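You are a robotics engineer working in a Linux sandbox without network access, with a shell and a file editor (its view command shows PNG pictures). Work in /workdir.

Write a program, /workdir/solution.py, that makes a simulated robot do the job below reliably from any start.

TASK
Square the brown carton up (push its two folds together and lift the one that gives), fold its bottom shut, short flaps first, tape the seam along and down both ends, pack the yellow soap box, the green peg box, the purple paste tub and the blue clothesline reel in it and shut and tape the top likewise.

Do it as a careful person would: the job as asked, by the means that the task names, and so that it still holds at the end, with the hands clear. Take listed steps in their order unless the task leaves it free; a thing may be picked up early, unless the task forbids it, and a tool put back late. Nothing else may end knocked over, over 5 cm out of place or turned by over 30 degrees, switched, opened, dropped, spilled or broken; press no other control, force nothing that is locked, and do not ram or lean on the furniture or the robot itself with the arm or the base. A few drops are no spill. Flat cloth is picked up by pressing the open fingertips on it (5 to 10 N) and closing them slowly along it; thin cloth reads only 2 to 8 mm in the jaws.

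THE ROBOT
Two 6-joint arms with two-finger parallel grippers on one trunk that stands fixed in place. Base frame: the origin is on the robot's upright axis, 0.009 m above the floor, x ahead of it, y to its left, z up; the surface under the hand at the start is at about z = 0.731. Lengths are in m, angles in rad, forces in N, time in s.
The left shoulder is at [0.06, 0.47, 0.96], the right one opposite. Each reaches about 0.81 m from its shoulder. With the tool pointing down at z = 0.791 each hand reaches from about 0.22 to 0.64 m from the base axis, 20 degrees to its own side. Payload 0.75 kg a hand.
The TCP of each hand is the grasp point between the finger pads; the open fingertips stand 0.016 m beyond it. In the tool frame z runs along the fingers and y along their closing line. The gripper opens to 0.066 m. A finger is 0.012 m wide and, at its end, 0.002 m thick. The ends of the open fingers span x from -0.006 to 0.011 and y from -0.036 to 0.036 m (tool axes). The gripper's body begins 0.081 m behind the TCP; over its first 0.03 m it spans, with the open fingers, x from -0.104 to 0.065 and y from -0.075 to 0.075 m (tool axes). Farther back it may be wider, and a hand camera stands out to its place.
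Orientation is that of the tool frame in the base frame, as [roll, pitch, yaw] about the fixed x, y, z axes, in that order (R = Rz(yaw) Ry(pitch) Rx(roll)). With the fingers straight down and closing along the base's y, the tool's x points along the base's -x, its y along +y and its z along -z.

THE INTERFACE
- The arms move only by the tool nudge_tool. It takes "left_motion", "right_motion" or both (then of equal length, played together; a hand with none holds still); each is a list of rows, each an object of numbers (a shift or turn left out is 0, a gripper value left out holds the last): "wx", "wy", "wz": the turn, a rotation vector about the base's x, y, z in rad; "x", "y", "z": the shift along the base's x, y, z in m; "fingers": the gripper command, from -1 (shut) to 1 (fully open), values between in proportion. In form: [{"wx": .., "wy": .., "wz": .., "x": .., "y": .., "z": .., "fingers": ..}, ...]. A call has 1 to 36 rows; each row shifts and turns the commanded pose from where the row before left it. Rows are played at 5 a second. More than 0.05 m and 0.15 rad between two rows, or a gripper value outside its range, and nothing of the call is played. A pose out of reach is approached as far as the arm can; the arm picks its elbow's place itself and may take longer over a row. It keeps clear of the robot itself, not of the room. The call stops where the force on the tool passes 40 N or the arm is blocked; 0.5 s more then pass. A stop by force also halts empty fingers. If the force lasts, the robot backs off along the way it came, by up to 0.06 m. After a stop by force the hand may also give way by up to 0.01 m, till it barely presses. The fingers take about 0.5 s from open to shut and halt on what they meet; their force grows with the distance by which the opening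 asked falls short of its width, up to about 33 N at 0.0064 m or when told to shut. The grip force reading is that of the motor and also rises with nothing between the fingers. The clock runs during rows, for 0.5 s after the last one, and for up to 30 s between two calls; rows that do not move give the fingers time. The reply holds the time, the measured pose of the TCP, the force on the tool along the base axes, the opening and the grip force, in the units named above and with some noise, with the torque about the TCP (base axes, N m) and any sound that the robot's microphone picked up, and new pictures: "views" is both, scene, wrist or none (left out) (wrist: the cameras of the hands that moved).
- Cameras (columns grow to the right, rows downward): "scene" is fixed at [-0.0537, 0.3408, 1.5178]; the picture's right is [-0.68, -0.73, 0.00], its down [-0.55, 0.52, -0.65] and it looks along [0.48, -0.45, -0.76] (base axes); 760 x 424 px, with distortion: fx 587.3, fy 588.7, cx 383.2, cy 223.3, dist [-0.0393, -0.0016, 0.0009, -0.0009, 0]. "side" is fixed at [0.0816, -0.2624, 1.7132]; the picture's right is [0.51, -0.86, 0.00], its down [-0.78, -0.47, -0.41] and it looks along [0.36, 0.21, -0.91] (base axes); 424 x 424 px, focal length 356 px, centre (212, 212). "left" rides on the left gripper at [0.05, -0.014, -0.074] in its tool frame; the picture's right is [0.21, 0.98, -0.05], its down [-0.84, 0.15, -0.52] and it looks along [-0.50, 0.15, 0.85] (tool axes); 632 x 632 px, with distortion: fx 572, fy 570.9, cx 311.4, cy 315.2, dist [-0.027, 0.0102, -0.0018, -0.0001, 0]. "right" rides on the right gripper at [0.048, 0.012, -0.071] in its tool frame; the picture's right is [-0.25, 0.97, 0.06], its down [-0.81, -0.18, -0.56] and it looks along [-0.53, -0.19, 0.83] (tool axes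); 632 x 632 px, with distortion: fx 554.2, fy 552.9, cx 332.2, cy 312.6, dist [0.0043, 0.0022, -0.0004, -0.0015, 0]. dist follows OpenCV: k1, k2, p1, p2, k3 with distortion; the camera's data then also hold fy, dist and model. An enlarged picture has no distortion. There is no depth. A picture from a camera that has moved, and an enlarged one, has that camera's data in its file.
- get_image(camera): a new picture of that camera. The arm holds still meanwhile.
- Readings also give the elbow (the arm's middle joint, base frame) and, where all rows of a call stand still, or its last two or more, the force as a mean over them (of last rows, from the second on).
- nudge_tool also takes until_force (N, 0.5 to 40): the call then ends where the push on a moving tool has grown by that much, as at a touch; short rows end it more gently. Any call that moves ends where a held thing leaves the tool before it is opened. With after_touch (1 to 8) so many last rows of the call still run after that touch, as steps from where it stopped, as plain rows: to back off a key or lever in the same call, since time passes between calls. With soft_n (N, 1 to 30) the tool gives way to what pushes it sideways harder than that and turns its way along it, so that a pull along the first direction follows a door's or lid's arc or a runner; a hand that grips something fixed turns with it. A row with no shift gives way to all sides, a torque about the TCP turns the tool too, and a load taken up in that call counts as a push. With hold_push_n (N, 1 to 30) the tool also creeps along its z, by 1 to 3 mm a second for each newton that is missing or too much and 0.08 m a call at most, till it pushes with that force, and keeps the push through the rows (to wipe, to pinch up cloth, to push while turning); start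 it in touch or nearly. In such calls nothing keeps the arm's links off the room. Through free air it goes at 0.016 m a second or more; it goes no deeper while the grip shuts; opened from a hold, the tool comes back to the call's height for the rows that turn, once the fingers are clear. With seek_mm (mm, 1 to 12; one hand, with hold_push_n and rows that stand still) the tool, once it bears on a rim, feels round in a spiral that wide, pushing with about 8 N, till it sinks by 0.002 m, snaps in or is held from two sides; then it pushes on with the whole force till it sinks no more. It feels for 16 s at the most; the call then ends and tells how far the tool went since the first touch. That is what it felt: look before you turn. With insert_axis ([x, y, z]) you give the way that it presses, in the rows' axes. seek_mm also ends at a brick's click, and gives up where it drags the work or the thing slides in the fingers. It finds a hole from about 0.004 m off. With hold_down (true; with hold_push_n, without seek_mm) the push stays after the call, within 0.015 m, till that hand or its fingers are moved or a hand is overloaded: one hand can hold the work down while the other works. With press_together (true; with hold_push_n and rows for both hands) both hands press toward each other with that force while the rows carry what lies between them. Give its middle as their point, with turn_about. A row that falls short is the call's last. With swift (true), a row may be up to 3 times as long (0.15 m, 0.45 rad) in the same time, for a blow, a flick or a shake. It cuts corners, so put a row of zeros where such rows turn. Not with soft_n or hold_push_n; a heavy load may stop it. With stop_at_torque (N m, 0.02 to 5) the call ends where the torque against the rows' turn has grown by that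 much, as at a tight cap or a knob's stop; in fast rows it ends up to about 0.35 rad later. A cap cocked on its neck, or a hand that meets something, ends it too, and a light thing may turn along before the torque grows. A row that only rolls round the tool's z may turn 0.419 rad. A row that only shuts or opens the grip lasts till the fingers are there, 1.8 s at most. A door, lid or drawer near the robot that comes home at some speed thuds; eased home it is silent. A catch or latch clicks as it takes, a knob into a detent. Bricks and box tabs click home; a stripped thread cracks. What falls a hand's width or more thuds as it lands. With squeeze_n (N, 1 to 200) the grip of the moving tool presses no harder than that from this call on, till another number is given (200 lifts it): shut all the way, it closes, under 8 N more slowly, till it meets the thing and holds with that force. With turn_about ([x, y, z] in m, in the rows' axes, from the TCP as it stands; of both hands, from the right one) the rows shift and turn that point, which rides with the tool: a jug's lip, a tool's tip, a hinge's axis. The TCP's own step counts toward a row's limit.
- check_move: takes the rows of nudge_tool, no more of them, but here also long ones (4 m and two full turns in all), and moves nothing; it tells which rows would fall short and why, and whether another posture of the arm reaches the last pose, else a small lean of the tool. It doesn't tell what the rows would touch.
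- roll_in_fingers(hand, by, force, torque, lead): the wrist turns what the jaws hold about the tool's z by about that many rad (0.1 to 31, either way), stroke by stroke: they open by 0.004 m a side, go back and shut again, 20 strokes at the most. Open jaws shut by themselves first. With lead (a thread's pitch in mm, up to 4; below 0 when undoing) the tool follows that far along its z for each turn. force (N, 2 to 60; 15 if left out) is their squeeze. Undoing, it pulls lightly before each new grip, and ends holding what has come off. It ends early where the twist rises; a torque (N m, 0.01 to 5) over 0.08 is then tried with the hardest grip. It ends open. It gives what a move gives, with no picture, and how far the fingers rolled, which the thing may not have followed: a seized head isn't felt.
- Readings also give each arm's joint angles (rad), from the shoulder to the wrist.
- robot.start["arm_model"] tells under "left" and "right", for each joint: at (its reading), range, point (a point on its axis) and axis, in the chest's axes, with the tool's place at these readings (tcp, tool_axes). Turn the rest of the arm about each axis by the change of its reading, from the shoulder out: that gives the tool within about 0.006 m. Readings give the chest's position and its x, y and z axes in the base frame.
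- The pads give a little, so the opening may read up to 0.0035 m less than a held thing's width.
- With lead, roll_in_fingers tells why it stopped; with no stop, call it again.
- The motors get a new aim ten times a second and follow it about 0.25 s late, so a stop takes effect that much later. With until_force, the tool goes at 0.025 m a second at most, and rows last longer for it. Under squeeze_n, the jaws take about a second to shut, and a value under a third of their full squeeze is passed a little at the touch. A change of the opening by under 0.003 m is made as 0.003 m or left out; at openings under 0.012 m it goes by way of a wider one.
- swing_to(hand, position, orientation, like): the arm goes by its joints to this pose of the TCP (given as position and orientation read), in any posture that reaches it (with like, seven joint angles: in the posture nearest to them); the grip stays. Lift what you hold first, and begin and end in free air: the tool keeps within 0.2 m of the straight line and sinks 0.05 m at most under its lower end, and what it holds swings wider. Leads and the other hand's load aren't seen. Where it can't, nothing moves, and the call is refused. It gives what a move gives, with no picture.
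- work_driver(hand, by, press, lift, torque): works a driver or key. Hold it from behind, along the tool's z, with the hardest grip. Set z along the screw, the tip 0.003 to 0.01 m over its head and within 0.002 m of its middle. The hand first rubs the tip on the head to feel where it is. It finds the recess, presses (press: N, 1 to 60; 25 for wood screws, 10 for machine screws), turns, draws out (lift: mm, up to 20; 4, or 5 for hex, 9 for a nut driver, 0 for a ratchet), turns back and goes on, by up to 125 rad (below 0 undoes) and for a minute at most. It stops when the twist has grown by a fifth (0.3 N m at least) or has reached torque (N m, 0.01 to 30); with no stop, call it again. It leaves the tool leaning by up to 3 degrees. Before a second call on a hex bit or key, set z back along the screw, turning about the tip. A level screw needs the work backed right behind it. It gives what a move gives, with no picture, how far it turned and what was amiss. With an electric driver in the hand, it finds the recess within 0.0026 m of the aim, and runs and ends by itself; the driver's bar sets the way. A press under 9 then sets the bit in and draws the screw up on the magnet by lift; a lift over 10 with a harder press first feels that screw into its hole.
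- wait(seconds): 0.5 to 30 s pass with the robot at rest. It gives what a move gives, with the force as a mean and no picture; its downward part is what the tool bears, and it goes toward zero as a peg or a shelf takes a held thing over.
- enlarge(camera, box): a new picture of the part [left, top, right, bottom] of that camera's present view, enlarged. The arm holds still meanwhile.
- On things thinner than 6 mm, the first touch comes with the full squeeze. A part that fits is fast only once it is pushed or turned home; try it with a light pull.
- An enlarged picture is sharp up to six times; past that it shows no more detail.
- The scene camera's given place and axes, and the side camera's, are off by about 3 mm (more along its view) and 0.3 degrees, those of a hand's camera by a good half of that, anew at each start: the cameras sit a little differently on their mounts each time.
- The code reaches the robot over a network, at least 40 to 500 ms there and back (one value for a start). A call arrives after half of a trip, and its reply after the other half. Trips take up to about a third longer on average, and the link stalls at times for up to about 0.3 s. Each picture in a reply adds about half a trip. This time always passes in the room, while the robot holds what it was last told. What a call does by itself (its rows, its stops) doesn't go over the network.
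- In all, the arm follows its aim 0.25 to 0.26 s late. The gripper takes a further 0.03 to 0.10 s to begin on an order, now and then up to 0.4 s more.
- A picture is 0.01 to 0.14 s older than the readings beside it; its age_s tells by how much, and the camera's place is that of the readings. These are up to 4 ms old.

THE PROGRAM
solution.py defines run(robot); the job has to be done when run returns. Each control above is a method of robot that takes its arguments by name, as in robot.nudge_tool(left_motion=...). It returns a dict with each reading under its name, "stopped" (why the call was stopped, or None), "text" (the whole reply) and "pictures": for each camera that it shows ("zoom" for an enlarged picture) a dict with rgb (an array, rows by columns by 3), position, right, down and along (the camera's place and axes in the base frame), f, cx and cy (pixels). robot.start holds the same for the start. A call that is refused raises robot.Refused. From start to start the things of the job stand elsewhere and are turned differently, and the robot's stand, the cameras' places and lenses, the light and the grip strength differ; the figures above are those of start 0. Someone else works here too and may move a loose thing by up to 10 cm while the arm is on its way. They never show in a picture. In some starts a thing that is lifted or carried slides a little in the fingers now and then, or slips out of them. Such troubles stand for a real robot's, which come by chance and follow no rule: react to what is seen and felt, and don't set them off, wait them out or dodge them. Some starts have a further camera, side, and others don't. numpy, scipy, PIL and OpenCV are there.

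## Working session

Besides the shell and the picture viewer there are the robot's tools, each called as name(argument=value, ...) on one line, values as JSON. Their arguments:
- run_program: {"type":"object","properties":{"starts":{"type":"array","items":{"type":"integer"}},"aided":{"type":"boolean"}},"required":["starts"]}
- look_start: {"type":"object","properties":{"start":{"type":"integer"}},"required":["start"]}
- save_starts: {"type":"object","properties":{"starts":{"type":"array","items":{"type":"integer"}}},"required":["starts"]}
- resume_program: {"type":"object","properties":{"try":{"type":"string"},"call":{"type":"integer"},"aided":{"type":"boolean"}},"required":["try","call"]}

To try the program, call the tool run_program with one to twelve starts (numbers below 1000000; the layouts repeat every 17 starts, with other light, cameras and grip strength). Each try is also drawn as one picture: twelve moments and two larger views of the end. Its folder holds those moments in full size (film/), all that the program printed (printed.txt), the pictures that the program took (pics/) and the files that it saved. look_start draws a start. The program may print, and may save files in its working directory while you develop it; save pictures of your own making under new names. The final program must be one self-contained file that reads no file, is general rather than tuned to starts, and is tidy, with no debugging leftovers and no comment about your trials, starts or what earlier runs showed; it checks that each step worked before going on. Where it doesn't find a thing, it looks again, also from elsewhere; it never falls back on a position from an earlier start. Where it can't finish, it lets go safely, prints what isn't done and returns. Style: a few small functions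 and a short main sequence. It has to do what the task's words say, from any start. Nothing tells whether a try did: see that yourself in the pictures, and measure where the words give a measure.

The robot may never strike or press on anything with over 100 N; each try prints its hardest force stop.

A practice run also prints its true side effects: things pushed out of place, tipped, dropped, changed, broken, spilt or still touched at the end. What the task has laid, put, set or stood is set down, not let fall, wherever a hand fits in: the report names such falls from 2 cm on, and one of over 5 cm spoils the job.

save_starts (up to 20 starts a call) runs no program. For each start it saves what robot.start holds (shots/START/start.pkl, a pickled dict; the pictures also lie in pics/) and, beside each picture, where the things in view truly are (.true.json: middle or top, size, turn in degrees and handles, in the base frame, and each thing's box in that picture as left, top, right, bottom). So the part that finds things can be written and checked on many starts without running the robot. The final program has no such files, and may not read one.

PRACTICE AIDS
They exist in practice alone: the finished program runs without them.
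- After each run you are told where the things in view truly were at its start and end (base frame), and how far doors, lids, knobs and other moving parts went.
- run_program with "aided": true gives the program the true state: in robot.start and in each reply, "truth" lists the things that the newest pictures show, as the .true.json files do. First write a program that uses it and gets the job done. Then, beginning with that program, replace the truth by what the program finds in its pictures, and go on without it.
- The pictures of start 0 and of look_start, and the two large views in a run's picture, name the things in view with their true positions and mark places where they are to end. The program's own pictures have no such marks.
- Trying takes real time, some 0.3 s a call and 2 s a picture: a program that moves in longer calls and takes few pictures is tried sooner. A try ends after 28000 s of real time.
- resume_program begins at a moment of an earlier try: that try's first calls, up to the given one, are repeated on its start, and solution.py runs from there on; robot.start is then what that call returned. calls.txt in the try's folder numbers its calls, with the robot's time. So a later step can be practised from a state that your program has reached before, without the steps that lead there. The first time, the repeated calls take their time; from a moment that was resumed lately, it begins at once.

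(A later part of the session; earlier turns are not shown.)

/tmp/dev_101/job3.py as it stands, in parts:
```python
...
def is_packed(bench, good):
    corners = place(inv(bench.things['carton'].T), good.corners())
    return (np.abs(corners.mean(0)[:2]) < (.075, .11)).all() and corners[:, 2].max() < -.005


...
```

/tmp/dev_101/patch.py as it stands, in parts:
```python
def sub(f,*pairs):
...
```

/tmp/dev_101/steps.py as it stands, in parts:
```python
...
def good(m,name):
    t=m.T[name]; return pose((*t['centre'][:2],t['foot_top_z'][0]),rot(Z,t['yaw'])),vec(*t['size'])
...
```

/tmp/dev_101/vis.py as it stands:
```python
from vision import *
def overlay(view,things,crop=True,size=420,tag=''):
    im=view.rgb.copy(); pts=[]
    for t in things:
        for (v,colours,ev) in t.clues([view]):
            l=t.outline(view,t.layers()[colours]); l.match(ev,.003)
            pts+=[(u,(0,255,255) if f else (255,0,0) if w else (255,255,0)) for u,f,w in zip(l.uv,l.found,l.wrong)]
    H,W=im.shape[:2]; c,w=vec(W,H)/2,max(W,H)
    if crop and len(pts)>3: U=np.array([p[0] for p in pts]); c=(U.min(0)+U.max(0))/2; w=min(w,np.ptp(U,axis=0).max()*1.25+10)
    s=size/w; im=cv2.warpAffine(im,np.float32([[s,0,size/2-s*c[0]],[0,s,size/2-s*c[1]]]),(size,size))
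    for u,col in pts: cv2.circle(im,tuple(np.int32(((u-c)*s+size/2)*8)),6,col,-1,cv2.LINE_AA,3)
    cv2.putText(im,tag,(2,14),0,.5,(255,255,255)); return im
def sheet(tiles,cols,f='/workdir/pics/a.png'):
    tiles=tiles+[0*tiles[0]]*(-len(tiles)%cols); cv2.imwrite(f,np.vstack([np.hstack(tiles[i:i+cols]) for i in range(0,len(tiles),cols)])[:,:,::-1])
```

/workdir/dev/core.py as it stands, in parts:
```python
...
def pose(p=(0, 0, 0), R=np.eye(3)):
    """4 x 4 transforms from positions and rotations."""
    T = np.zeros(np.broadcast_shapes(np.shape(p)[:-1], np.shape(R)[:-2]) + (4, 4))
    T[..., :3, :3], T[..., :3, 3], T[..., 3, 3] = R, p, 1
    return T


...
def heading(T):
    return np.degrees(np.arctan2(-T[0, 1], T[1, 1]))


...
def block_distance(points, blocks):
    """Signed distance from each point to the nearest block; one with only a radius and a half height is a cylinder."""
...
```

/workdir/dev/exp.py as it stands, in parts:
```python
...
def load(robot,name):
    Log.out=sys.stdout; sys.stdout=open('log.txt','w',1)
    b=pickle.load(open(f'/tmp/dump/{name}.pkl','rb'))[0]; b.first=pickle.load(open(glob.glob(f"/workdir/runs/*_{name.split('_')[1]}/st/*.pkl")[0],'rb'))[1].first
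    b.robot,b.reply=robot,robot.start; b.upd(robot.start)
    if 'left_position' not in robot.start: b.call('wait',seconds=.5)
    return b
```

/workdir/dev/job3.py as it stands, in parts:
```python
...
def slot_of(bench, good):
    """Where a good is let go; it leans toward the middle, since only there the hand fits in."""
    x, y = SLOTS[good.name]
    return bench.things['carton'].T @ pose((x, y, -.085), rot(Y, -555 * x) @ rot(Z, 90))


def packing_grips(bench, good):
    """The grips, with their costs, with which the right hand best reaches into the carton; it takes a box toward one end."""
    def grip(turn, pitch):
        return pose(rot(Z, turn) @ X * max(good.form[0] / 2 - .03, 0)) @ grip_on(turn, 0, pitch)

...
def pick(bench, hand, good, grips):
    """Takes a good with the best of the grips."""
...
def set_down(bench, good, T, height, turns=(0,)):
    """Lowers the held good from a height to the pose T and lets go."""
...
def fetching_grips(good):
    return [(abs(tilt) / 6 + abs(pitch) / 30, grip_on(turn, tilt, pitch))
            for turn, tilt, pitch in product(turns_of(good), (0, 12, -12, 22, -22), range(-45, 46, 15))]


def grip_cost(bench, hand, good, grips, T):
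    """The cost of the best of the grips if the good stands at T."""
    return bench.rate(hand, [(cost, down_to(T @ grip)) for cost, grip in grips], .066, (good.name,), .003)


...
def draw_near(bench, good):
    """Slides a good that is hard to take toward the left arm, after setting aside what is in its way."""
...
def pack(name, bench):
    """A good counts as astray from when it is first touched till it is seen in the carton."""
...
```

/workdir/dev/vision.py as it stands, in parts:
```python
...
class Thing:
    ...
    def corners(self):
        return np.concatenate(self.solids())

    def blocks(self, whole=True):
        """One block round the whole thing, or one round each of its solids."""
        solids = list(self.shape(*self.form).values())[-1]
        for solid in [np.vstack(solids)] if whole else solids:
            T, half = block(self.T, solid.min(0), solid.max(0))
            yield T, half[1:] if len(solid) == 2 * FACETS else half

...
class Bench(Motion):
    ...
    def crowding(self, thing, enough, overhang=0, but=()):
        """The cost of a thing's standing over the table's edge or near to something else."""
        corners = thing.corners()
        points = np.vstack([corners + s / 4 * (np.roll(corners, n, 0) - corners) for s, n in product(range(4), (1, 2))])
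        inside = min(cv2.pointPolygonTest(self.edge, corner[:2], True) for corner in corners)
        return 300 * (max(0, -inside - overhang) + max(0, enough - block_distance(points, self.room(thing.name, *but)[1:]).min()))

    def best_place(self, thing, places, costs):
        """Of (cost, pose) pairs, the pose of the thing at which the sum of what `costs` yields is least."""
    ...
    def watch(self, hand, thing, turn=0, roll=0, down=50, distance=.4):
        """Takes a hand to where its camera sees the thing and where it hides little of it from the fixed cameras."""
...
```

View /tmp/m.png

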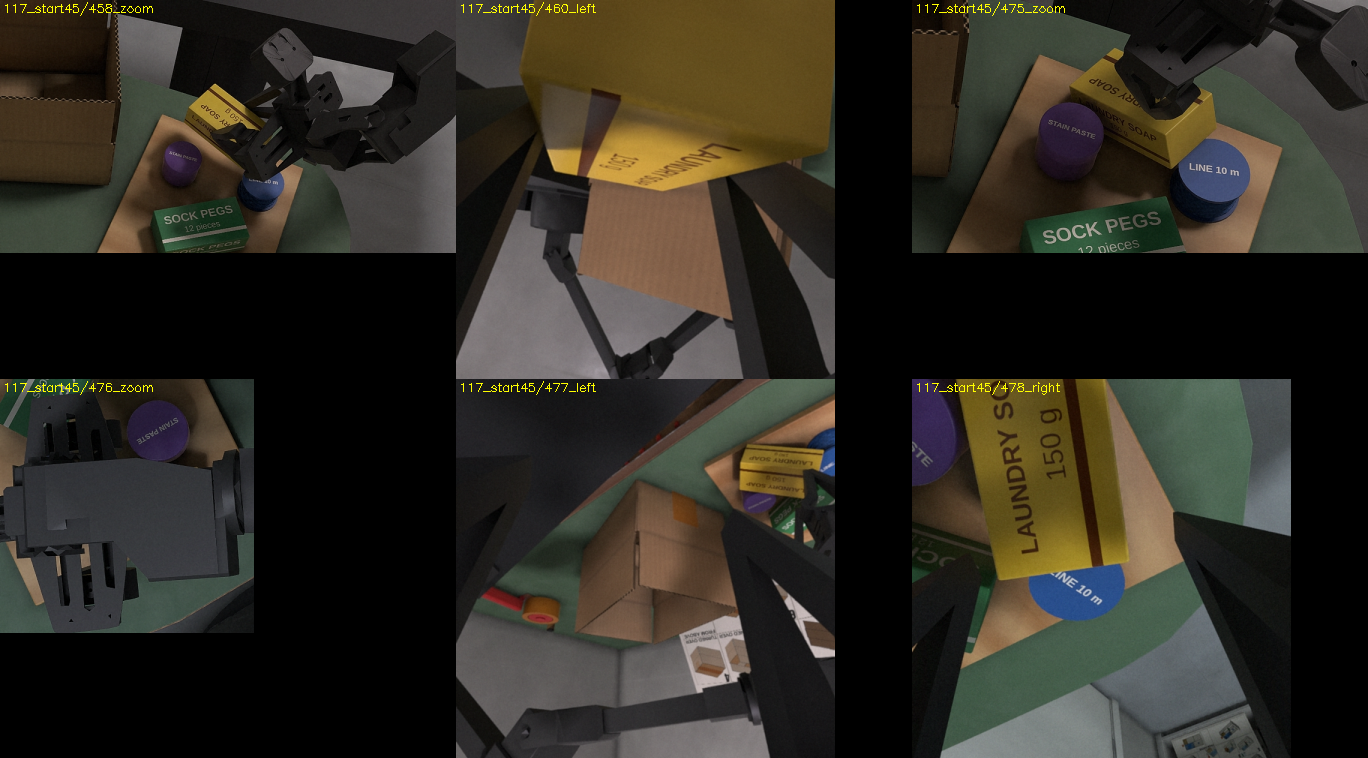

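```bash
cd /workdir/dev && ls /tmp/dump | grep "117_start45_\(3[89]\|40\)" | tr '\n' ' '; cat > t49.py <<'F'
import sys,time,pickle
from log import *
from job3 import *
b=pickle.load(open(f'/tmp/dump/{sys.argv[1]}.pkl','rb'))[0]
bench=b; good=b.things[sys.argv[2] if len(sys.argv)>2 else 'soap box']
for n,t in b.things.items(): print(n,(t.T[:3,3]*1e3).round(),round(heading(t.T)))
def costs(T):
    raised = T[2, 3] > bench.table
    yield bench.crowding(good, .008, but=('board',) * int(raised)) + 1000 * raised * block_distance(good.corners()[::2], board).max()
    yield grip_cost(bench, 'right', good, right_grips, T)
    yield grip_cost(bench, 'left', good, left_grips, T)
def rated(grips, T):
    return sorted([(grip_cost(bench, 'left', good, [grip], T), grip[1]) for grip in grips], key=lambda g: g[0])
board = list(bench.things['board'].blocks())
left_grips, right_grips = rated(fetching_grips(good), good.T)[:8], packing_grips(bench, good)
print([round(g[0],1) for g in left_grips],[round(g[0],1) for g in right_grips], grip_cost(bench,'right',good,right_grips,good.T))
out=[];t=time.time()
for x, y, z, yaw in product(np.arange(.28, .57, .04), np.arange(-.08, .13, .04), (0, .012), range(0, 360, 30)):
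    good.T=T=pose((x, y, bench.table + z), rot(Z, yaw)); c=costs(T); a=next(c)
    if a<5: r=[a,*c]; out.append((sum(r)+3*np.hypot(x-.35,y),x,y,z,yaw,*r))
print(time.time()-t,len(out))
for o in sorted(out)[:14]: print(np.round(o,2))
F
python3 t49.py 117_start45_404 2>&1 | tail -30
```

```text
117_start45_381.pkl 117_start45_402.pkl 117_start45_408.pkl Traceback (most recent call last):
  File "/workdir/dev/t49.py", line 4, in <module>
    b=pickle.load(open(f'/tmp/dump/{sys.argv[1]}.pkl','rb'))[0]
                  ~~~~^^^^^^^^^^^^^^^^^^^^^^^^^^^^^^^^^^^^^
FileNotFoundError: [Errno 2] No such file or directory: '/tmp/dump/117_start45_404.pkl'
```

```bash
cd /workdir/dev && python3 t49.py 117_start45_402 2>&1 | tail -30
```

```text
carton [ 373. -270.  844.] 13
board [477. -16. 739.] -10
leaflet [ 651. -238.  743.] -11
gun [ 254. -740.  771.] -20
soap box [560. -14. 752.] 112
peg box [477. -12. 752.] 114
clothesline reel [400.  53. 752.] 125
paste tub [394. -49. 752.] 125
[np.float64(4.0), np.float64(4.0), np.float64(6.5), np.float64(6.5), np.float64(6.5), np.float64(6.5), np.float64(8.2), np.float64(8.3)] [np.float64(2.5), np.float64(2.5), np.float64(2.6), np.float64(2.6), np.float64(2.6), np.float64(2.6), np.float64(3.1), np.float64(3.1)] inf
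3.9300127029418945 268
[12.31  0.36  0.    0.   60.    4.38  2.71  5.19]
[ 14.62   0.36  -0.08   0.   150.     3.46   3.51   7.41]
[15.58  0.36 -0.04  0.01 90.    1.82  4.58  9.05]
[17.63  0.36 -0.04  0.   90.    3.46  5.    9.05]
[ 18.1    0.4    0.     0.01 150.     4.19   6.41   7.35]
[ 18.73   0.4    0.     0.01 180.     4.11   5.96   8.51]
[ 19.21   0.48  -0.08   0.01 150.     4.63   4.93   9.19]
[ 19.82   0.4    0.     0.   180.     4.04   6.61   9.03]
[ 19.85   0.4    0.     0.01 210.     4.49   5.95   9.26]
[20.07  0.44 -0.08  0.   90.    3.66  6.13  9.92]
[20.51  0.36 -0.08  0.   90.    4.48  6.41  9.38]
[ 20.75   0.48  -0.08   0.   150.     3.46   6.28  10.56]
[21.06  0.36 -0.04  0.01 60.    4.63  7.78  8.53]
[21.13  0.36 -0.04  0.   60.    3.46  8.05  9.49]
```

```bash
cd /workdir; grep -h -E "^   place (soap|peg|paste|clothe)" runs/11[0-9]_*/log.txt | awk '{print}' | grep -v "\[0\. " | cut -c1-100
```

```text
   place soap b [280.  80.] -90 6.1 [0.9 2.4 2.5]
   place peg bo [440.  40.] -150 3.5 [-2.3  5.3  0.2]
   place paste  [400.  40.] 0 -0.2 [-2.3  1.7  0.1]
   place paste  [360.  80.] 0 -0.0 [-1.9  1.5  0.1]
   place clothe [360.  80.] 150 0.4 [-1.9  1.5  0.6]
   place soap b [360.   0.] 60 12.3 [4.4 2.7 5.2]
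   place soap b [360.   0.] -120 12.0 [4.4 2.5 5.1]
   place soap b [360.   0.] -120 9.6 [4.5 2.5 2.6]
   place soap b [360.   0.] -120 9.8 [4.7 2.4 2.7]
   place peg bo [480.   0.] 180 6.3 [0.1 4.7 1.1]
   place paste  [360.   0.] 90 1.4 [-0.8  1.5  0.6]
   place soap b [320. 120.] 90 2.0 [-1.7  3.2  0.2]
   place paste  [360.  80.] 0 0.2 [-1.7  1.5  0.1]
   place clothe [360.  80.] 60 0.4 [-1.7  1.8  0.1]
```

View /workdir/pics/layouts.png

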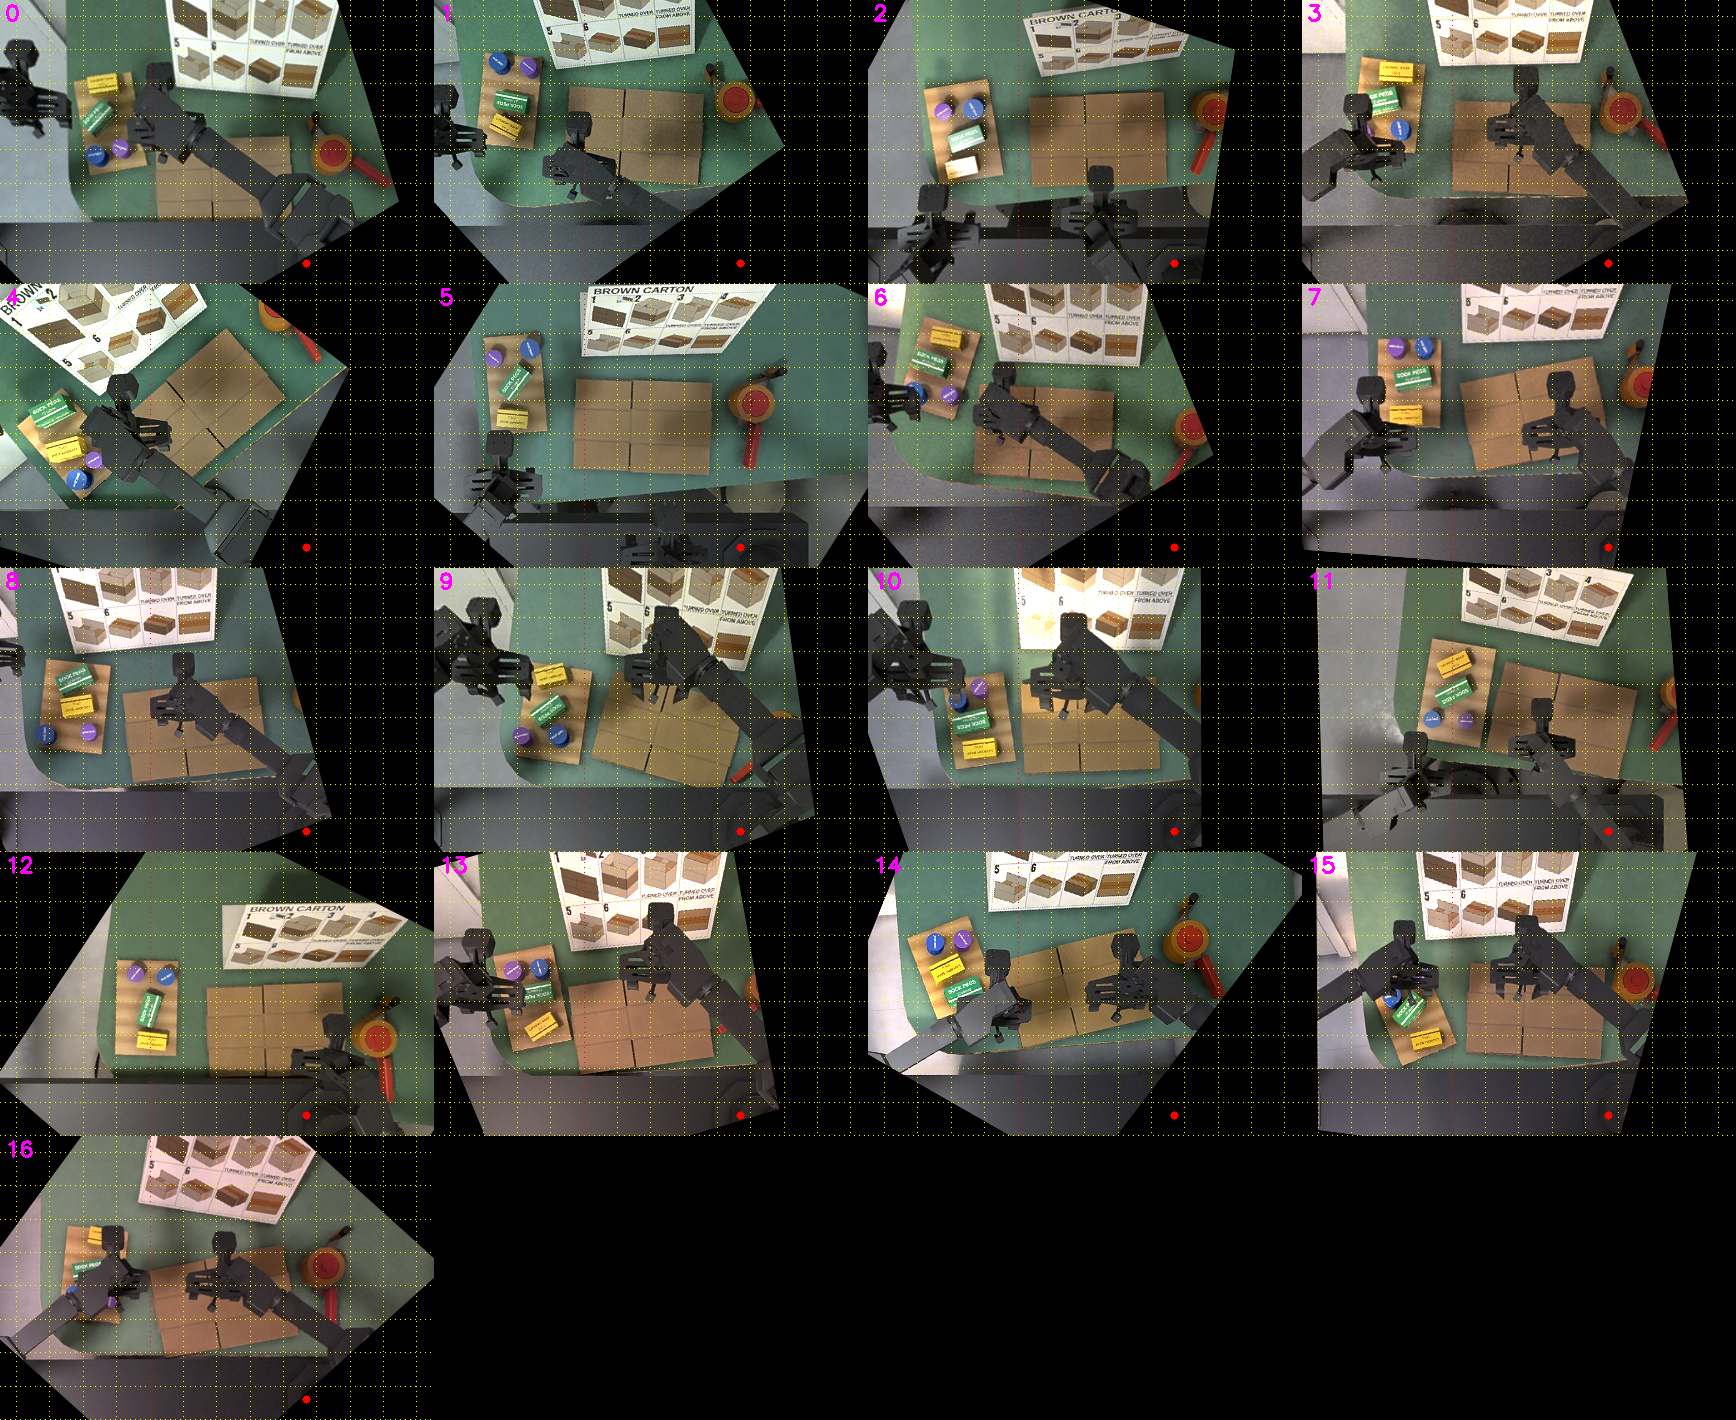

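```bash
cd /workdir/dev && cat > p.py <<'F'
from patch import sub
sub('vision','''    def best_place(self, thing, places, costs):
        """Of (cost, pose) pairs, the pose of the thing at which the sum of what `costs` yields is least."""
        now, best = thing.T, (np.inf, None)''','''    def best_place(self, thing, places, costs, limit=np.inf):
        """Of (cost, pose) pairs, the pose of the thing at which the sum of what `costs` yields is least."""
        now, best = thing.T, (limit, None)''')
sub('job3',('def hand_over(bench, good):','def draw_near'),'''def is_handy(bench, good):
    grips = packing_grips(bench, good)
    return grip_cost(bench, 'right', good, grips, good.T) < grips[0][0] + 1.5


def relay(bench, good, limit):
    """A free spot where the right hand can take a good, and the left hand's grip to bring it there."""
    def costs(T):
        raised = T[2, 3] > bench.table
        yield 8 * bench.crowding(good, .008, but=('board',) * int(raised))
        yield 2000 * raised * max(block_distance(good.corners()[::2] - .004 * Z, board).max(), 0)
        yield grip_cost(bench, 'right', good, right_grips, T) - right_grips[0][0]
        yield grip_cost(bench, 'left', good, left_grips, T) - left_grips[0][0]

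    def rated(grips, T):
        return sorted([(grip_cost(bench, 'left', good, [grip], T), grip[1]) for grip in grips], key=lambda g: g[0])

    board = list(bench.things['board'].blocks())
    left_grips, right_grips = rated(fetching_grips(good), good.T)[:8], packing_grips(bench, good)
    spot = bench.best_place(good, [(3 * np.hypot(x - .35, y), pose((x, y, bench.table + z), rot(Z, yaw))) for x, y, z, yaw in product(
        np.arange(.28, .5, .02), np.arange(-.08, .13, .02), (0, .012), range(0, 360, 30))], costs, limit)
    return spot, rated(left_grips, spot)[:1]


def hand_over(bench, good):
    """The left hand sets a good down for the right one. Only goods that leave no room for this are packed out of turn."""
    others = [other for other in map(bench.things.get, GOODS) if other is not good and not is_packed(bench, other) and is_handy(bench, other)]
    try:
        spot, grips = relay(bench, good, 6 if others else np.inf)
    except Failed:
        if not others:
            raise
        pack(others[0].name, bench)
        return hand_over(bench, good)
    pick(bench, 'left', good, grips)
    set_down(bench, good, spot, .07)
    bench.watch('left', bench.things['carton'], 20, down=45, distance=.55)


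''','''    grips = packing_grips(bench, good)
    if grip_cost(bench, 'right', good, grips, good.T) > grips[0][0] + 1.5:
        draw_near(bench, good)
        hand_over(bench, good)
    pick(bench, 'right', good, grips)''','''    if not is_handy(bench, good):
        draw_near(bench, good)
        hand_over(bench, good)
    pick(bench, 'right', good, packing_grips(bench, good))''')
F
python3 p.py; cat patch.py | head -20; grep -n "def draw_near" -B3 -A2 job3.py; cat > t49.py <<'F'
import sys,time,pickle
from log import *
from job3 import *
bench=pickle.load(open(f'/tmp/dump/{sys.argv[1]}.pkl','rb'))[0]
good=bench.things['soap box']
for n in GOODS: t=time.time(); g=bench.things[n]; gr=packing_grips(bench,g); print(n,is_handy(bench,g),grip_cost(bench,'right',g,gr,g.T)-gr[0][0],time.time()-t)
for gone in ((),('paste tub',),('clothesline reel',),('peg box',)):
    for n in gone: bench.things[n].T=slot_of(bench,bench.things[n])
    t=time.time()
    try: relay(bench,good,6)
    except Failed as e: print(e)
    print(gone,time.time()-t)
F
python3 t49.py 117_start45_402
```

```text
def sub(f,*pairs):
    f='/workdir/dev/'+f+'.py'; s=open(f).read()
    for a,b in zip(pairs[::2],pairs[1::2]):
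        if isinstance(a,tuple):
            assert s.count(a[0])==1,(f,a[0],s.count(a[0])); i=s.index(a[0]); j=s.index(a[1],i+1) if a[1] else len(s); s=s[:i]+b+s[j:]
        else:
            assert s.count(a)==1,(f,a,s.count(a)); s=s.replace(a,b)
    open(f,'w').write(s)
143-    bench.watch('left', bench.things['carton'], 20, down=45, distance=.55)
144-
145-
146:def draw_near(bench, good):
147-    """Slides a good that is hard to take toward the left arm, after setting aside what is in its way."""
148-    def hard():
soap box False inf 0.08037090301513672
peg box False 6.642338742195941 0.09389734268188477
clothesline reel True 0.6096129303458167 0.11157393455505371
paste tub True 0.13472103209139163 0.11822819709777832
   place soap b [380.   0.] 180 3.5 [0.  0.  0.6 2.8]
() 3.1907050609588623
   place soap b [380. -20.] 180 0.3 [0.  0.  0.1 0.1]
('paste tub',) 1.8600032329559326
   place soap b [380.   0.] 180 0.2 [0.  0.  0.1 0.1]
('clothesline reel',) 1.7826542854309082
   place soap b [380.   0.] 180 0.2 [0.  0.  0.1 0.1]
('peg box',) 2.1255640983581543
```

```bash
cd /workdir/dev && cat > p.py <<'F'
from patch import sub
sub('vision','product(range(4), (1, 2))])','product(range(4), (1, 2, 4))])')
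F
python3 p.py; python3 t49.py 117_start45_402 | tail -8; grep -h -E "felt|square" ../runs/117_*/log.txt | cut -c1-150 | head -60
```

```text
there is no place for the soap box
() 3.1023919582366943
   place soap b [380. -20.] 180 0.3 [0.  0.  0.1 0.1]
('paste tub',) 1.7642755508422852
   place soap b [380.   0.] 180 0.2 [0.  0.  0.1 0.1]
('clothesline reel',) 1.7737493515014648
   place soap b [380.   0.] 180 0.2 [0.  0.  0.1 0.1]
('peg box',) 2.0864999294281006
felt [2.478] [2.605] 2.8 -0.9 -1.2 -1.3 -1.2 -1.3 0.8 0.8 0.8 0.9 0.9 -0.6 -0.5 -0.7 -0.6 -0.7    173 pushed (400 -185 750) y-7 t(90 -0) -88 0 0 0 0 l
   194 square carton q0.94 (358 -104)-7 err (-2 2 2) r(0 -0 -0) 4/4 0/0 0/nan 0/0 0/0
felt [2.233] [2.994] 4.8 -0.6 -0.5    58 pushed (434 -252 755) y3 t(90 0) -88 0 0 0 -0 lag (-3 -3 -1) (0 -0 1)
   79 square carton q0.98 (374 -180)3 err (-3 -1 2) r(-0 0 -0) 4/3 0/0 0/-0 0/nan 0/0
   park right -24 square_up open_walls
felt [4.046] [3.202] 3.7 0.3    110 pushed (381 -224 741) y-4 t(89 0) -88 0 0 0 0 lag (-3 -3 -1) (4 1 2)
   131 square carton q0.99 (334 -147)-4 err (1 2 -4) r(-0 -0 -0) 2/2 0/0 0/0 0/nan 0/0
felt [3.022] [3.213] 5.1 -0.7 -0.7 -1.0 -1.4 -1.7 -1.1 0.5 0.9 1.5 1.9 0.7 -0.1    69 pushed (370 -149 747) y6 t(90 0) -88 0 0 0 -0 lag (-5 -2 -0) (2 
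   92 square carton q0.99 (327 -148)10 err (1 3 2) r(-0 0 0) -88/-88 0/0 0/0 0/0 0/0
felt [4.437] [4.227] 5.6 2.0 -0.6 -0.5 -0.5    109 pushed (380 -159 747) y9 t(89 0) -88 0 0 0 0 lag (-3 -2 -1) (4 3 2)
   132 square carton q0.95 (321 -90)10 err (1 4 1) r(-0 0 0) 4/4 0/0 0/nan 0/0 0/0
felt [2.02] [2.975] 3.4 0.2    83 pushed (413 -361 745) y-2 t(90 -0) -88 0 0 0 nan lag (-1 1 -1) (0 2 2)
   107 square carton q0.97 (359 -284)-2 err (-2 -4 2) r(-0 -0 -0) 0/0 0/-0 0/1 0/nan 0/0
   park right -1 square_up open_walls
felt [4.484] [5.501] 2.5 -0.4    134 pushed (320 -362 742) y12 t(90 -0) -88 0 0 0 -0 lag (-2 0 -1) (5 -1 1)
   156 square carton q0.98 (271 -378)14 err (-1 -2 4) r(-0 0 1) -88/-88 0/0 0/0 0/0 0/0
   park right -23 square_up open_walls
felt [3.878] [6.243] 6.6 1.4 -0.4    239 pushed (332 -357 743) y8 t(89 0) -88 0 0 0 0 lag (4 1 -0) (6 -3 4)
   261 square carton q0.98 (289 -286)10 err (-1 -1 2) r(-0 0 0) 4/4 0/0 0/1 0/0 0/0
   park right -18 square_up open_walls
felt [5.519] [5.639] 6.3 0.2    111 pushed (360 -178 750) y10 t(90 -0) -88 0 0 0 nan lag (-3 1 -0) (6 -0 3)
   134 square carton q0.97 (320 -180)13 err (1 -5 0) r(0 -0 0) -88/-88 0/1 0/0 0/-0 0/nan
felt [6.552] [6.596] 5.5 2.2 -1.3 -1.3 -1.2 -1.1 -1.0 -0.9 -0.8 -0.8 0.7 0.7 0.6 0.5    159 pushed (370 -181 750) y12 t(90 -0) -88 0 0 -0 nan lag (-4 
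   182 square carton q0.98 (320 -182)14 err (0 -5 3) r(-0 -0 0) -88/-88 0/0 0/0 0/-0 0/nan
felt [5.017] [6.317] 5.4 -0.7 -0.4    267 pushed (381 -217 750) y13 t(90 -0) -88 0 0 0 nan lag (0 0 0) (-0 4 2)
   291 square carton q0.95 (333 -246)18 err (0 -7 5) r(0 0 1) -88/-88 0/0 0/0 0/0 0/nan
!! 291 the carton does not stay square ['square_up:164']
felt [6.691] [6.709] 6.9 1.1 -0.6 -0.6 -0.5    357 pushed (366 -179 750) y11 t(90 -0) -88 0 0 0 nan lag (-2 4 -1) (6 1 3)
   379 square carton q0.93 (304 -123)11 err (2 -5 4) r(-0 -0 0) 5/4 0/0 0/nan 0/1 0/-0
felt [1.548] [2.393] 4.5 1.5 0.2 [65] stopped in row 4 (left hand): the force on the tool passed its limit at 42 N (the readings are from after the st
   89 square carton q0.97 (374 -127)14 err (-7 1 1) r(-0 0 0) 5/4 0/0 0/nan 0/0 0/0
   park right -19 square_up open_walls
felt [6.997] [4.155] 3.8 0.4    135 pushed (347 -258 747) y-3 t(90 -0) -88 0 0 0 nan lag (1 -2 2) (6 -0 3)
   157 square carton q0.96 (295 -188)-4 err (-5 -3 -0) r(0 0 -0) -2/-3 0/0 0/0 0/nan 0/0
felt [2.045] [3.283] 3.1 -0.4    98 pushed (329 -171 748) y1 t(90 -0) -88 0 0 0 nan lag (-6 -0 -4) (2 2 2)
   122 square carton q0.95 (278 -99)2 err (2 -2 0) r(0 0 0) 4/3 0/0 0/1 0/0 0/0
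felt [1.677] [4.799] 1.9 0.4    96 pushed (330 -230 737) y4 t(89 0) -88 0 0 0 0 lag (-3 -1 -0) (6 0 1)
   118 square carton q0.98 (272 -155)4 err (-2 -2 4) r(-0 -0 0) 2/1 0/0 0/0 0/0 0/0
felt [1.905] [1.984] 5.7 0.7 -0.3    90 pushed (451 -194 743) y22 t(89 0) -88 0 0 0 0 lag (1 -1 -0) (2 4 4)
   115 square carton q0.96 (369 -140)23 err (-3 2 3) r(0 0 0) 3/3 0/0 0/nan 0/0 0/0
```

```bash
cd /workdir/dev && grep -h -E "pushed|16N|^ +[0-9]+ 40 " ../runs/117_start{47,46,1011,45,50}/log.txt | sed -E 's/^felt.*(   +[0-9]+ pushed)/\1/' | cut -c1-170; grep -n "def note" -A22 log.py | cut -c1-200
```

```text
   111 pushed (360 -178 750) y10 t(90 -0) -88 0 0 0 nan lag (-3 1 -0) (6 -0 3)
   115 16N (359 -172 768) y11 t(84 -6) -88 0 0 0 nan lag (-1 3 2) (3 -5 0)
   117 40 (360 -163 800) y11 t(75 -15) -88 0 0 0 nan lag (-0 1 3) (-0 18 6)
   159 pushed (370 -181 750) y12 t(90 -0) -88 0 0 -0 nan lag (-4 1 -1) (1 1 1)
   163 16N (366 -173 771) y12 t(84 -6) -88 0 0 -0 nan lag (-2 1 4) (3 -4 1)
   165 40 (364 -167 802) y12 t(75 -15) -88 0 0 -0 nan lag (-2 0 4) (3 19 6)
   267 pushed (381 -217 750) y13 t(90 -0) -88 0 0 0 nan lag (0 0 0) (-0 4 2)
   271 16N (380 -223 750) y18 t(90 -0) -88 0 0 0 nan lag (19 13 -4) (1 -29 -1)
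   273 40 (381 -224 750) y18 t(90 -0) -88 0 0 0 nan lag (18 16 -10) (11 -26 10)
   357 pushed (366 -179 750) y11 t(90 -0) -88 0 0 0 nan lag (-2 4 -1) (6 1 3)
   361 16N (362 -170 769) y12 t(84 -6) -88 0 0 -0 nan lag (1 3 3) (4 -6 0)
   363 40 (363 -162 800) y13 t(76 -14) -88 0 0 -0 nan lag (1 2 3) (1 17 5)
   134 pushed (320 -362 742) y12 t(90 -0) -88 0 0 0 -0 lag (-2 0 -1) (5 -1 1)
   138 16N (321 -364 743) y14 t(89 1) -88 0 0 0 0 lag (11 9 -2) (1 -23 -1)
   140 40 (321 -365 742) y13 t(90 -0) -88 0 0 0 0 lag (10 14 -16) (7 -22 7)
   239 pushed (332 -357 743) y8 t(89 0) -88 0 0 0 0 lag (4 1 -0) (6 -3 4)
   243 16N (339 -348 760) y10 t(89 0) -77 0 0 0 0 lag (4 4 1) (3 -8 2)
   245 40 (337 -332 792) y9 t(90 0) -52 0 0 0 0 lag (2 2 2) (8 -5 7)
   69 pushed (370 -149 747) y6 t(90 0) -88 0 0 0 -0 lag (-5 -2 -0) (2 5 3)
   73 16N (369 -143 767) y7 t(85 -5) -88 0 0 0 -0 lag (-0 1 2) (-1 3 -0)
   75 40 (371 -136 800) y8 t(75 -15) -88 0 0 0 -0 lag (-1 -0 2) (-6 25 3)
   109 pushed (380 -159 747) y9 t(89 0) -88 0 0 0 0 lag (-3 -2 -1) (4 3 2)
   113 16N (380 -153 766) y10 t(89 0) -75 0 0 0 0 lag (1 3 2) (0 -0 -1)
   115 40 (378 -138 799) y10 t(90 0) -50 0 0 0 0 lag (1 3 1) (-0 1 1)
   83 pushed (413 -361 745) y-2 t(90 -0) -88 0 0 0 nan lag (-1 1 -1) (0 2 2)
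   87 16N (410 -355 763) y-1 t(84 -6) -88 0 0 -0 nan lag (5 5 1) (1 -2 0)
   89 40 (410 -338 796) y-1 t(90 -0) -50 -0 2 -0 nan lag (4 4 2) (4 -2 4)
   98 pushed (329 -171 748) y1 t(90 -0) -88 0 0 0 nan lag (-6 -0 -4) (2 2 2)
   102 16N (328 -165 767) y2 t(90 -0) -75 0 0 0 nan lag (-0 3 -1) (2 -3 -0)
   104 40 (328 -150 801) y2 t(90 0) -48 0 0 0 0 lag (1 6 -2) (1 -1 1)
46:    def note(s,tag=''):
47-        s.call('get_image',camera=s.fixed[-1]); K,f=s.true_carton()
48-        print('  ',s.n,tag,mm(place(K,-.0505*Z)),f'y{yaw(K):.0f} t{deg(np.arcsin(K[2,:2]))}',*[f'{a:.0f}' for a in f],'lag',*[mm(rot(Z,-yaw(K))@s.lag(h)) for h in HANDS])
49-    def go(s,hand,c,*a,**k):
50-        r=Bench.go(s,hand,c,*a,**k)
51-        if VERB>0: i=[i for i,x in enumerate(c) if x[1] is r][0]; print('  ',s.n,'go',hand,i,'of',len(c),f'{c[i][0]:.1f}',deg(s.arms[hand].q))
52-        return r
53-    def play(s,paths,*a,**k):
54-        r=Bench.play(s,paths,*a,**k)
55-        if VERB==3:
56-            if s.things['gun'].hand and s.arms['right'].push.any() and hasattr(s,'H') and place(inv(s.things['carton'].T)@s.tool('right')@inv(s.H),ROLLER)[1]>.11:
57-                s.roller(s.things['carton'].T); s.gunnote(); a=s.arms['right']; print('gaps',gap(a.balls(s.joints('right')),[],s.other('right')),gap(a.balls(s.joints('right')),s.room('carton')))
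58-                sheet([overlay(v,[s.things['gun']],size=380,tag=f'{s.n} {v.camera}') for v in s.views(s.things['gun'])],3,f'g{s.n}.jpg')
59-        elif VERB>1 and 'gun' in s.things and s.things['gun'].hand: s.gunnote()
60-        elif VERB>1 and a and a[0] is not None: s.note(' '.join(h[0]+mm(s.force(h)/1e3) for h in paths))
61-        return r
62-    def gunnote(s):
63-        s.call('get_image',camera='right'); t=s.T['red tape gun']; H=s.measured('right'); h,c=place(inv(H),t['handles'][0]),place(inv(H),t['centre']); d=c-h; e=np.array(t['centre'])-t['handles'][0]
64-        print('  ',s.n,f"al{np.degrees(np.arctan2(d[2],d[0])):.0f} tw{np.degrees(np.arcsin(-d[1]/norm(d)))-10:.0f} el{np.degrees(np.arcsin(-e[2]/norm(e))):.0f} h{mm(h)} F{s.reply['right_finger_forc
65-    def true_gun(s):
66-        from scipy.optimize import least_squares
67-        t=s.T['red tape gun']; G=s.measured('right')@inv(s.things['gun'].grip)
68-        def res(v):
```

```bash
cd /workdir && for d in shots/*; do ls $d/pics 2>/dev/null | grep -q side || echo -n "$d "; done; for d in runs/11[57]_*; do ls $d/pics | grep -q side || echo -n "$d "; done; ls /tmp/dump | cut -d_ -f1 | sort | uniq -c; rm -f /tmp/dump/11[0-6]_* /tmp/dump/10*; df -h /tmp | tail -1; dev/d 11 9 2>&1 | grep -v -E "reach|seam|hard"; dev/stub None 5 0
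```

```text
    514 098
     13 099
   1037 117
      2 118
      2 119
      6 121
/dev/vda        252G   38G   44G  47% /
11 carton [357 -346] -4 7.7 [0 4.6 1]
 park right 1 square_up open_walls
carton [370 -270] 15 8.9 [0.2 .6 0 0 0 3.5 .1 0 1 .1 2.1 .1 0]
 gun [356 -627] -35 2.8 [0 .6 2.2]
 carton [370 -250] 10 9.1 [1.5 1.1 .1 3.1 .1 .1 .6 1.5 .1 .1 .1]
 park left -54 pick approach
 soap b [380 40] -90 .6 [0 0 .4 .1]
 peg bo [380 40] 90 2.3 [0 0 2.1 .1]
 89 s
9 carton [335 -258] 2 5.1 [0 1.6 1.1]
 park right -18 square_up open_walls
carton [350 -250] 15 3.8 [0 1.8 .1 0 0 .2 .1 .1 0 .1 .6 .1 0]
 gun [252 -548] -55 2.0 [0 .6 1.1]
 carton [390 -210] 20 4.1 [0 .1 .1 2.4 .1 .1 .2 .8 .1 .1 .1]
 soap b [280 -60] 60 1.2 [0 0 .4 .6]
 peg bo [420 40] 180 2.0 [0 0 1.7 0]
 paste [280 -40] 180 .4 [0 0 0 .1]
 79 s
```

run_program(starts=[52,53,54,56,58,59,60,61,62,63,64,1008], aided=true)

```text
start 52: the program ran to its end; ended at 1770 s after 959 calls; force stops 0; side effects: none; picture: runs/122_start52/film.png
truly, at the start (base frame, m): brown carton middle [0.456, -0.069, 0.745], turned -94.0 degrees; yellow soap box middle [0.467, 0.218, 0.772], turned -117.0 degrees; brown carton inside top [0.412, -0.065, 0.832], turned -94.0 degrees; green peg box middle [0.539, 0.202, 0.774], turned 79.0 degrees; purple paste tub middle [0.64, 0.15, 0.775], turned 51.0 degrees; blue clothesline reel middle [0.657, 0.239, 0.774], turned 52.0 degrees; brown carton left bottom flap middle [0.369, -0.027, 0.752], turned to 0.0 degrees (shut 90.0, open 0.0); brown carton front bottom flap middle [0.363, -0.062, 0.745], turned to 0.0 degrees (shut 90.0, open 0.0); goods board middle [0.554, 0.219, 0.749], turned -96.0 degrees; brown carton left wall middle [0.459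, -0.034, 0.752], turned to 2.0 degrees (shut 90.0, open 0.0); brown carton back bottom flap middle [0.35, -0.231, 0.755], turned to 0.0 degrees (shut 90.0, open 0.0); brown carton back wall middle [0.444, -0.238, 0.755], turned to 178.0 degrees (shut 90.0, open 0.0); brown carton right bottom flap middle [0.351, -0.267, 0.748], turned to -0.0 degrees (shut 90.0, open 0.0); brown carton left top flap middle [0.548, -0.04, 0.752], turned to 0.0 degrees (shut 90.0, open 0.0); brown carton front top flap middle [0.55, -0.076, 0.745], turned to 0.0 degrees (shut 90.0, open 0.0); brown carton right wall middle [0.441, -0.273, 0.748], turned to 2.0 degrees (shut 90.0, open 0.0)
truly, at the end (base frame, m): brown carton middle [0.48, -0.184, 0.796], turned -75.0 degrees; brown carton right wall middle [0.429, -0.327, 0.796], turned to 87.9 degrees (shut 90.0, open 0.0); brown carton left wall middle [0.364, -0.092, 0.796], turned to 87.9 degrees (shut 90.0, open 0.0); brown carton left top flap middle [0.377, -0.133, 0.842], turned to 90.0 degrees (shut 90.0, open 0.0); brown carton right top flap middle [0.417, -0.286, 0.838], turned to 95.0 degrees (shut 90.0, open 0.0); red tape gun middle [0.538, -0.48, 0.772], turned 69.0 degrees; brown carton back top flap middle [0.356, -0.224, 0.846], turned to 90.2 degrees (shut 90.0, open 0.0); brown carton right bottom flap middle [0.417, -0.286, 0.749], turned to 89.7 degrees (shut 90.0, open 0.0); brown carton back wall middle [0.314, -0.236, 0.795], turned to 92.1 degrees (shut 90.0, open 0.0); brown carton front top flap middle [0.438, -0.195, 0.846], turned to 90.2 degrees (shut 90.0, open 0.0); brown carton back bottom flap middle [0.356, -0.224, 0.745], turned to 90.0 degrees (shut 90.0, open 0.0); goods board middle [0.554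, 0.219, 0.749], turned -96.0 degrees
truly, parts that move: brown carton left bottom flap turns from 90 (shut) to 0 (open) degrees: 0 at the start, 0 to 101.8 on the way, 89.7 at the end; brown carton front bottom flap turns from 90 (shut) to 0 (open) degrees: 0 at the start, 0 to 90.1 on the way, 90 at the end; brown carton left wall turns from 90 (shut) to 0 (open) degrees: 2 at the start, 2 to 135 on the way, 87.9 at the end; brown carton back bottom flap turns from 90 (shut) to 0 (open) degrees: 0 at the start, -11.2 to 90.3 on the way, 90 at the end; brown carton back wall turns from 90 (shut) to 0 (open) degrees: 178 at the start, 45 to 178 on the way, 92.1 at the end; brown carton right bottom flap turns from 90 (shut) to 0 (open) degrees: -0 at the start, -0 to 155 on the way, 89.7 at the end; brown carton left top flap turns from 90 (shut) to 0 (open) degrees: 0 at the start, -0.9 to 94.4 on the way, 90 at the end; brown carton front top flap turns from 90 (shut) to 0 (open) degrees: 0 at the start, -1.5 to 90.3 on the way, 90.2 at the end

start 53: the program ran to its end; ended at 1749 s after 902 calls; force stops 0; side effects: none; picture: runs/122_start53/film.png
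truly, at the start (base frame, m): brown carton middle [0.428, -0.156, 0.75], turned -88.0 degrees; yellow soap box middle [0.361, 0.157, 0.778], turned 102.0 degrees; brown carton inside top [0.384, -0.157, 0.837], turned -88.0 degrees; green peg box middle [0.445, 0.143, 0.78], turned -70.0 degrees; purple paste tub middle [0.524, 0.208, 0.782], turned -58.0 degrees; blue clothesline reel middle [0.53, 0.122, 0.78], turned -150.0 degrees; brown carton left bottom flap middle [0.337, -0.124, 0.757], turned to 0.0 degrees (shut 90.0, open 0.0); brown carton front bottom flap middle [0.334, -0.159, 0.75], turned to 0.0 degrees (shut 90.0, open 0.0); brown carton left wall middle [0.427, -0.121, 0.757], turned to 2.0 degrees (shut 90.0, open 0.0); goods board middle [0.456, 0.161, 0.755], turned -80.0 degrees; brown carton back bottom flap middle [0.341, -0.329, 0.76], turned to 0.0 degrees (shut 90.0, open 0.0); brown carton left top flap middle [0.517, -0.117, 0.757], turned to 0.0 degrees (shut 90.0, open 0.0); brown carton right bottom flap middle [0.346, -0.364, 0.753], turned to -0.0 degrees (shut 90.0, open 0.0); brown carton back wall middle [0.435, -0.326, 0.76], turned to 178.0 degrees (shut 90.0, open 0.0); brown carton front top flap middle [0.522, -0.152, 0.75], turned to 0.0 degrees (shut 90.0, open 0.0); brown carton right wall middle [0.436, -0.361, 0.753], turned to 2.0 degrees (shut 90.0, open 0.0)
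truly, at the end (base frame, m): brown carton middle [0.483, -0.197, 0.801], turned -71.0 degrees; red tape gun middle [0.488, -0.582, 0.777], turned -40.0 degrees; brown carton right wall middle [0.442, -0.342, 0.801], turned to 89.3 degrees (shut 90.0, open 0.0); brown carton left wall middle [0.361, -0.112, 0.801], turned to 89.3 degrees (shut 90.0, open 0.0); brown carton right top flap middle [0.428, -0.302, 0.844], turned to 95.1 degrees (shut 90.0, open 0.0); brown carton left top flap middle [0.376, -0.153, 0.848], turned to 90.0 degrees (shut 90.0, open 0.0); brown carton back wall middle [0.32, -0.257, 0.801], turned to 90.7 degrees (shut 90.0, open 0.0); brown carton right bottom flap middle [0.428, -0.301, 0.754], turned to 89.7 degrees (shut 90.0, open 0.0); goods board middle [0.456, 0.161, 0.755], turned -80.0 degrees; brown carton back top flap middle [0.361, -0.242, 0.851], turned to 90.2 degrees (shut 90.0, open 0.0); brown carton back bottom flap middle [0.361, -0.242, 0.75], turned to 90.0 degrees (shut 90.0, open 0.0); brown carton front top flap middle [0.443, -0.212, 0.851], turned to 90.3 degrees (shut 90.0, open 0.0); brown carton front bottom flap middle [0.443, -0.212, 0.75], turned to 90.0 degrees (shut 90.0, open 0.0)
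truly, parts that move: brown carton left bottom flap turns from 90 (shut) to 0 (open) degrees: 0 at the start, 0 to 99.8 on the way, 89.7 at the end; brown carton front bottom flap turns from 90 (shut) to 0 (open) degrees: 0 at the start, 0 to 90.3 on the way, 90 at the end; brown carton left wall turns from 90 (shut) to 0 (open) degrees: 2 at the start, 2 to 135 on the way, 89.3 at the end; brown carton back bottom flap turns from 90 (shut) to 0 (open) degrees: 0 at the start, -12.4 to 90.3 on the way, 90 at the end; brown carton left top flap turns from 90 (shut) to 0 (open) degrees: 0 at the start, 0 to 94.8 on the way, 90 at the end; brown carton right bottom flap turns from 90 (shut) to 0 (open) degrees: -0 at the start, -0 to 155.8 on the way, 89.7 at the end; brown carton back wall turns from 90 (shut) to 0 (open) degrees: 178 at the start, 45 to 178 on the way, 90.7 at the end; brown carton front top flap turns from 90 (shut) to 0 (open) degrees: 0 at the start, -0.2 to 90.3 on the way, 90.3 at the end

start 54: the program ran to its end; ended at 1670 s after 1003 calls; force stops 0; side effects: none; picture: runs/122_start54/film.png
truly, at the start (base frame, m): brown carton middle [0.41, -0.124, 0.737], turned -92.0 degrees; yellow soap box middle [0.619, 0.153, 0.765], turned -93.0 degrees; brown carton inside top [0.365, -0.122, 0.823], turned -92.0 degrees; green peg box middle [0.537, 0.202, 0.767], turned -78.0 degrees; purple paste tub middle [0.446, 0.25, 0.766], turned -120.0 degrees; blue clothesline reel middle [0.455, 0.144, 0.764], turned -168.0 degrees; goods board middle [0.535, 0.187, 0.741], turned 83.0 degrees; brown carton left wall middle [0.411, -0.089, 0.744], turned to 2.0 degrees (shut 90.0, open 0.0); brown carton left bottom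 flap middle [0.321, -0.085, 0.744], turned to 0.0 degrees (shut 90.0, open 0.0); brown carton front bottom flap middle [0.316, -0.12, 0.737], turned to 0.0 degrees (shut 90.0, open 0.0); brown carton left top flap middle [0.501, -0.092, 0.744], turned to 0.0 degrees (shut 90.0, open 0.0); brown carton front top flap middle [0.504, -0.128, 0.737], turned to 0.0 degrees (shut 90.0, open 0.0); brown carton back bottom flap middle [0.31, -0.29, 0.746], turned to 0.0 degrees (shut 90.0, open 0.0); brown carton back wall middle [0.403, -0.294, 0.746], turned to 178.0 degrees (shut 90.0, open 0.0); brown carton back top flap middle [0.497, -0.297, 0.746], turned to 0.0 degrees (shut 90.0, open 0.0)
truly, at the end (base frame, m): brown carton middle [0.492, -0.187, 0.787], turned -73.0 degrees; red tape gun middle [0.49, -0.53, 0.764], turned 48.0 degrees; goods board middle [0.535, 0.187, 0.741], turned 83.0 degrees; brown carton right top flap middle [0.431, -0.291, 0.832], turned to 92.9 degrees (shut 90.0, open 0.0); brown carton left wall middle [0.375, -0.098, 0.787], turned to 87.8 degrees (shut 90.0, open 0.0); brown carton right wall middle [0.445, -0.332, 0.787], turned to 87.8 degrees (shut 90.0, open 0.0); brown carton left top flap middle [0.389, -0.139, 0.834], turned to 90.0 degrees (shut 90.0, open 0.0); brown carton back top flap middle [0.369, -0.23, 0.838], turned to 90.2 degrees (shut 90.0, open 0.0); brown carton back wall middle [0.328, -0.242, 0.787], turned to 92.2 degrees (shut 90.0, open 0.0); brown carton right bottom flap middle [0.431, -0.291, 0.74], turned to 89.7 degrees (shut 90.0, open 0.0); brown carton front top flap middle [0.451, -0.199, 0.838], turned to 90.2 degrees (shut 90.0, open 0.0); brown carton front bottom flap middle [0.451, -0.199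, 0.737], turned to 90.0 degrees (shut 90.0, open 0.0)
truly, parts that move: brown carton left wall turns from 90 (shut) to 0 (open) degrees: 2 at the start, 2 to 133.8 on the way, 87.8 at the end; brown carton left bottom flap turns from 90 (shut) to 0 (open) degrees: 0 at the start, 0 to 100.8 on the way, 89.7 at the end; brown carton front bottom flap turns from 90 (shut) to 0 (open) degrees: 0 at the start, 0 to 90.3 on the way, 90 at the end; brown carton left top flap turns from 90 (shut) to 0 (open) degrees: 0 at the start, 0 to 91.5 on the way, 90 at the end; brown carton front top flap turns from 90 (shut) to 0 (open) degrees: 0 at the start, 0 to 90.3 on the way, 90.2 at the end; brown carton back bottom flap turns from 90 (shut) to 0 (open) degrees: 0 at the start, -11.5 to 90.3 on the way, 90 at the end; brown carton back wall turns from 90 (shut) to 0 (open) degrees: 178 at the start, 46.2 to 178 on the way, 92.2 at the end; brown carton back top flap turns from 90 (shut) to 0 (open) degrees: 0 at the start, -0.7 to 90.3 on the way, 90.2 at the end
!! 497 a thing has slipped out of the fingers ['pack:183', 'put_in:165', 'hand_over:141', 'pick:78', 'move:346', 'play:54', 'play:319']

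start 56: the program ran to its end; ended at 1891 s after 963 calls; force stops 0; side effects: none; picture: runs/122_start56/film.png
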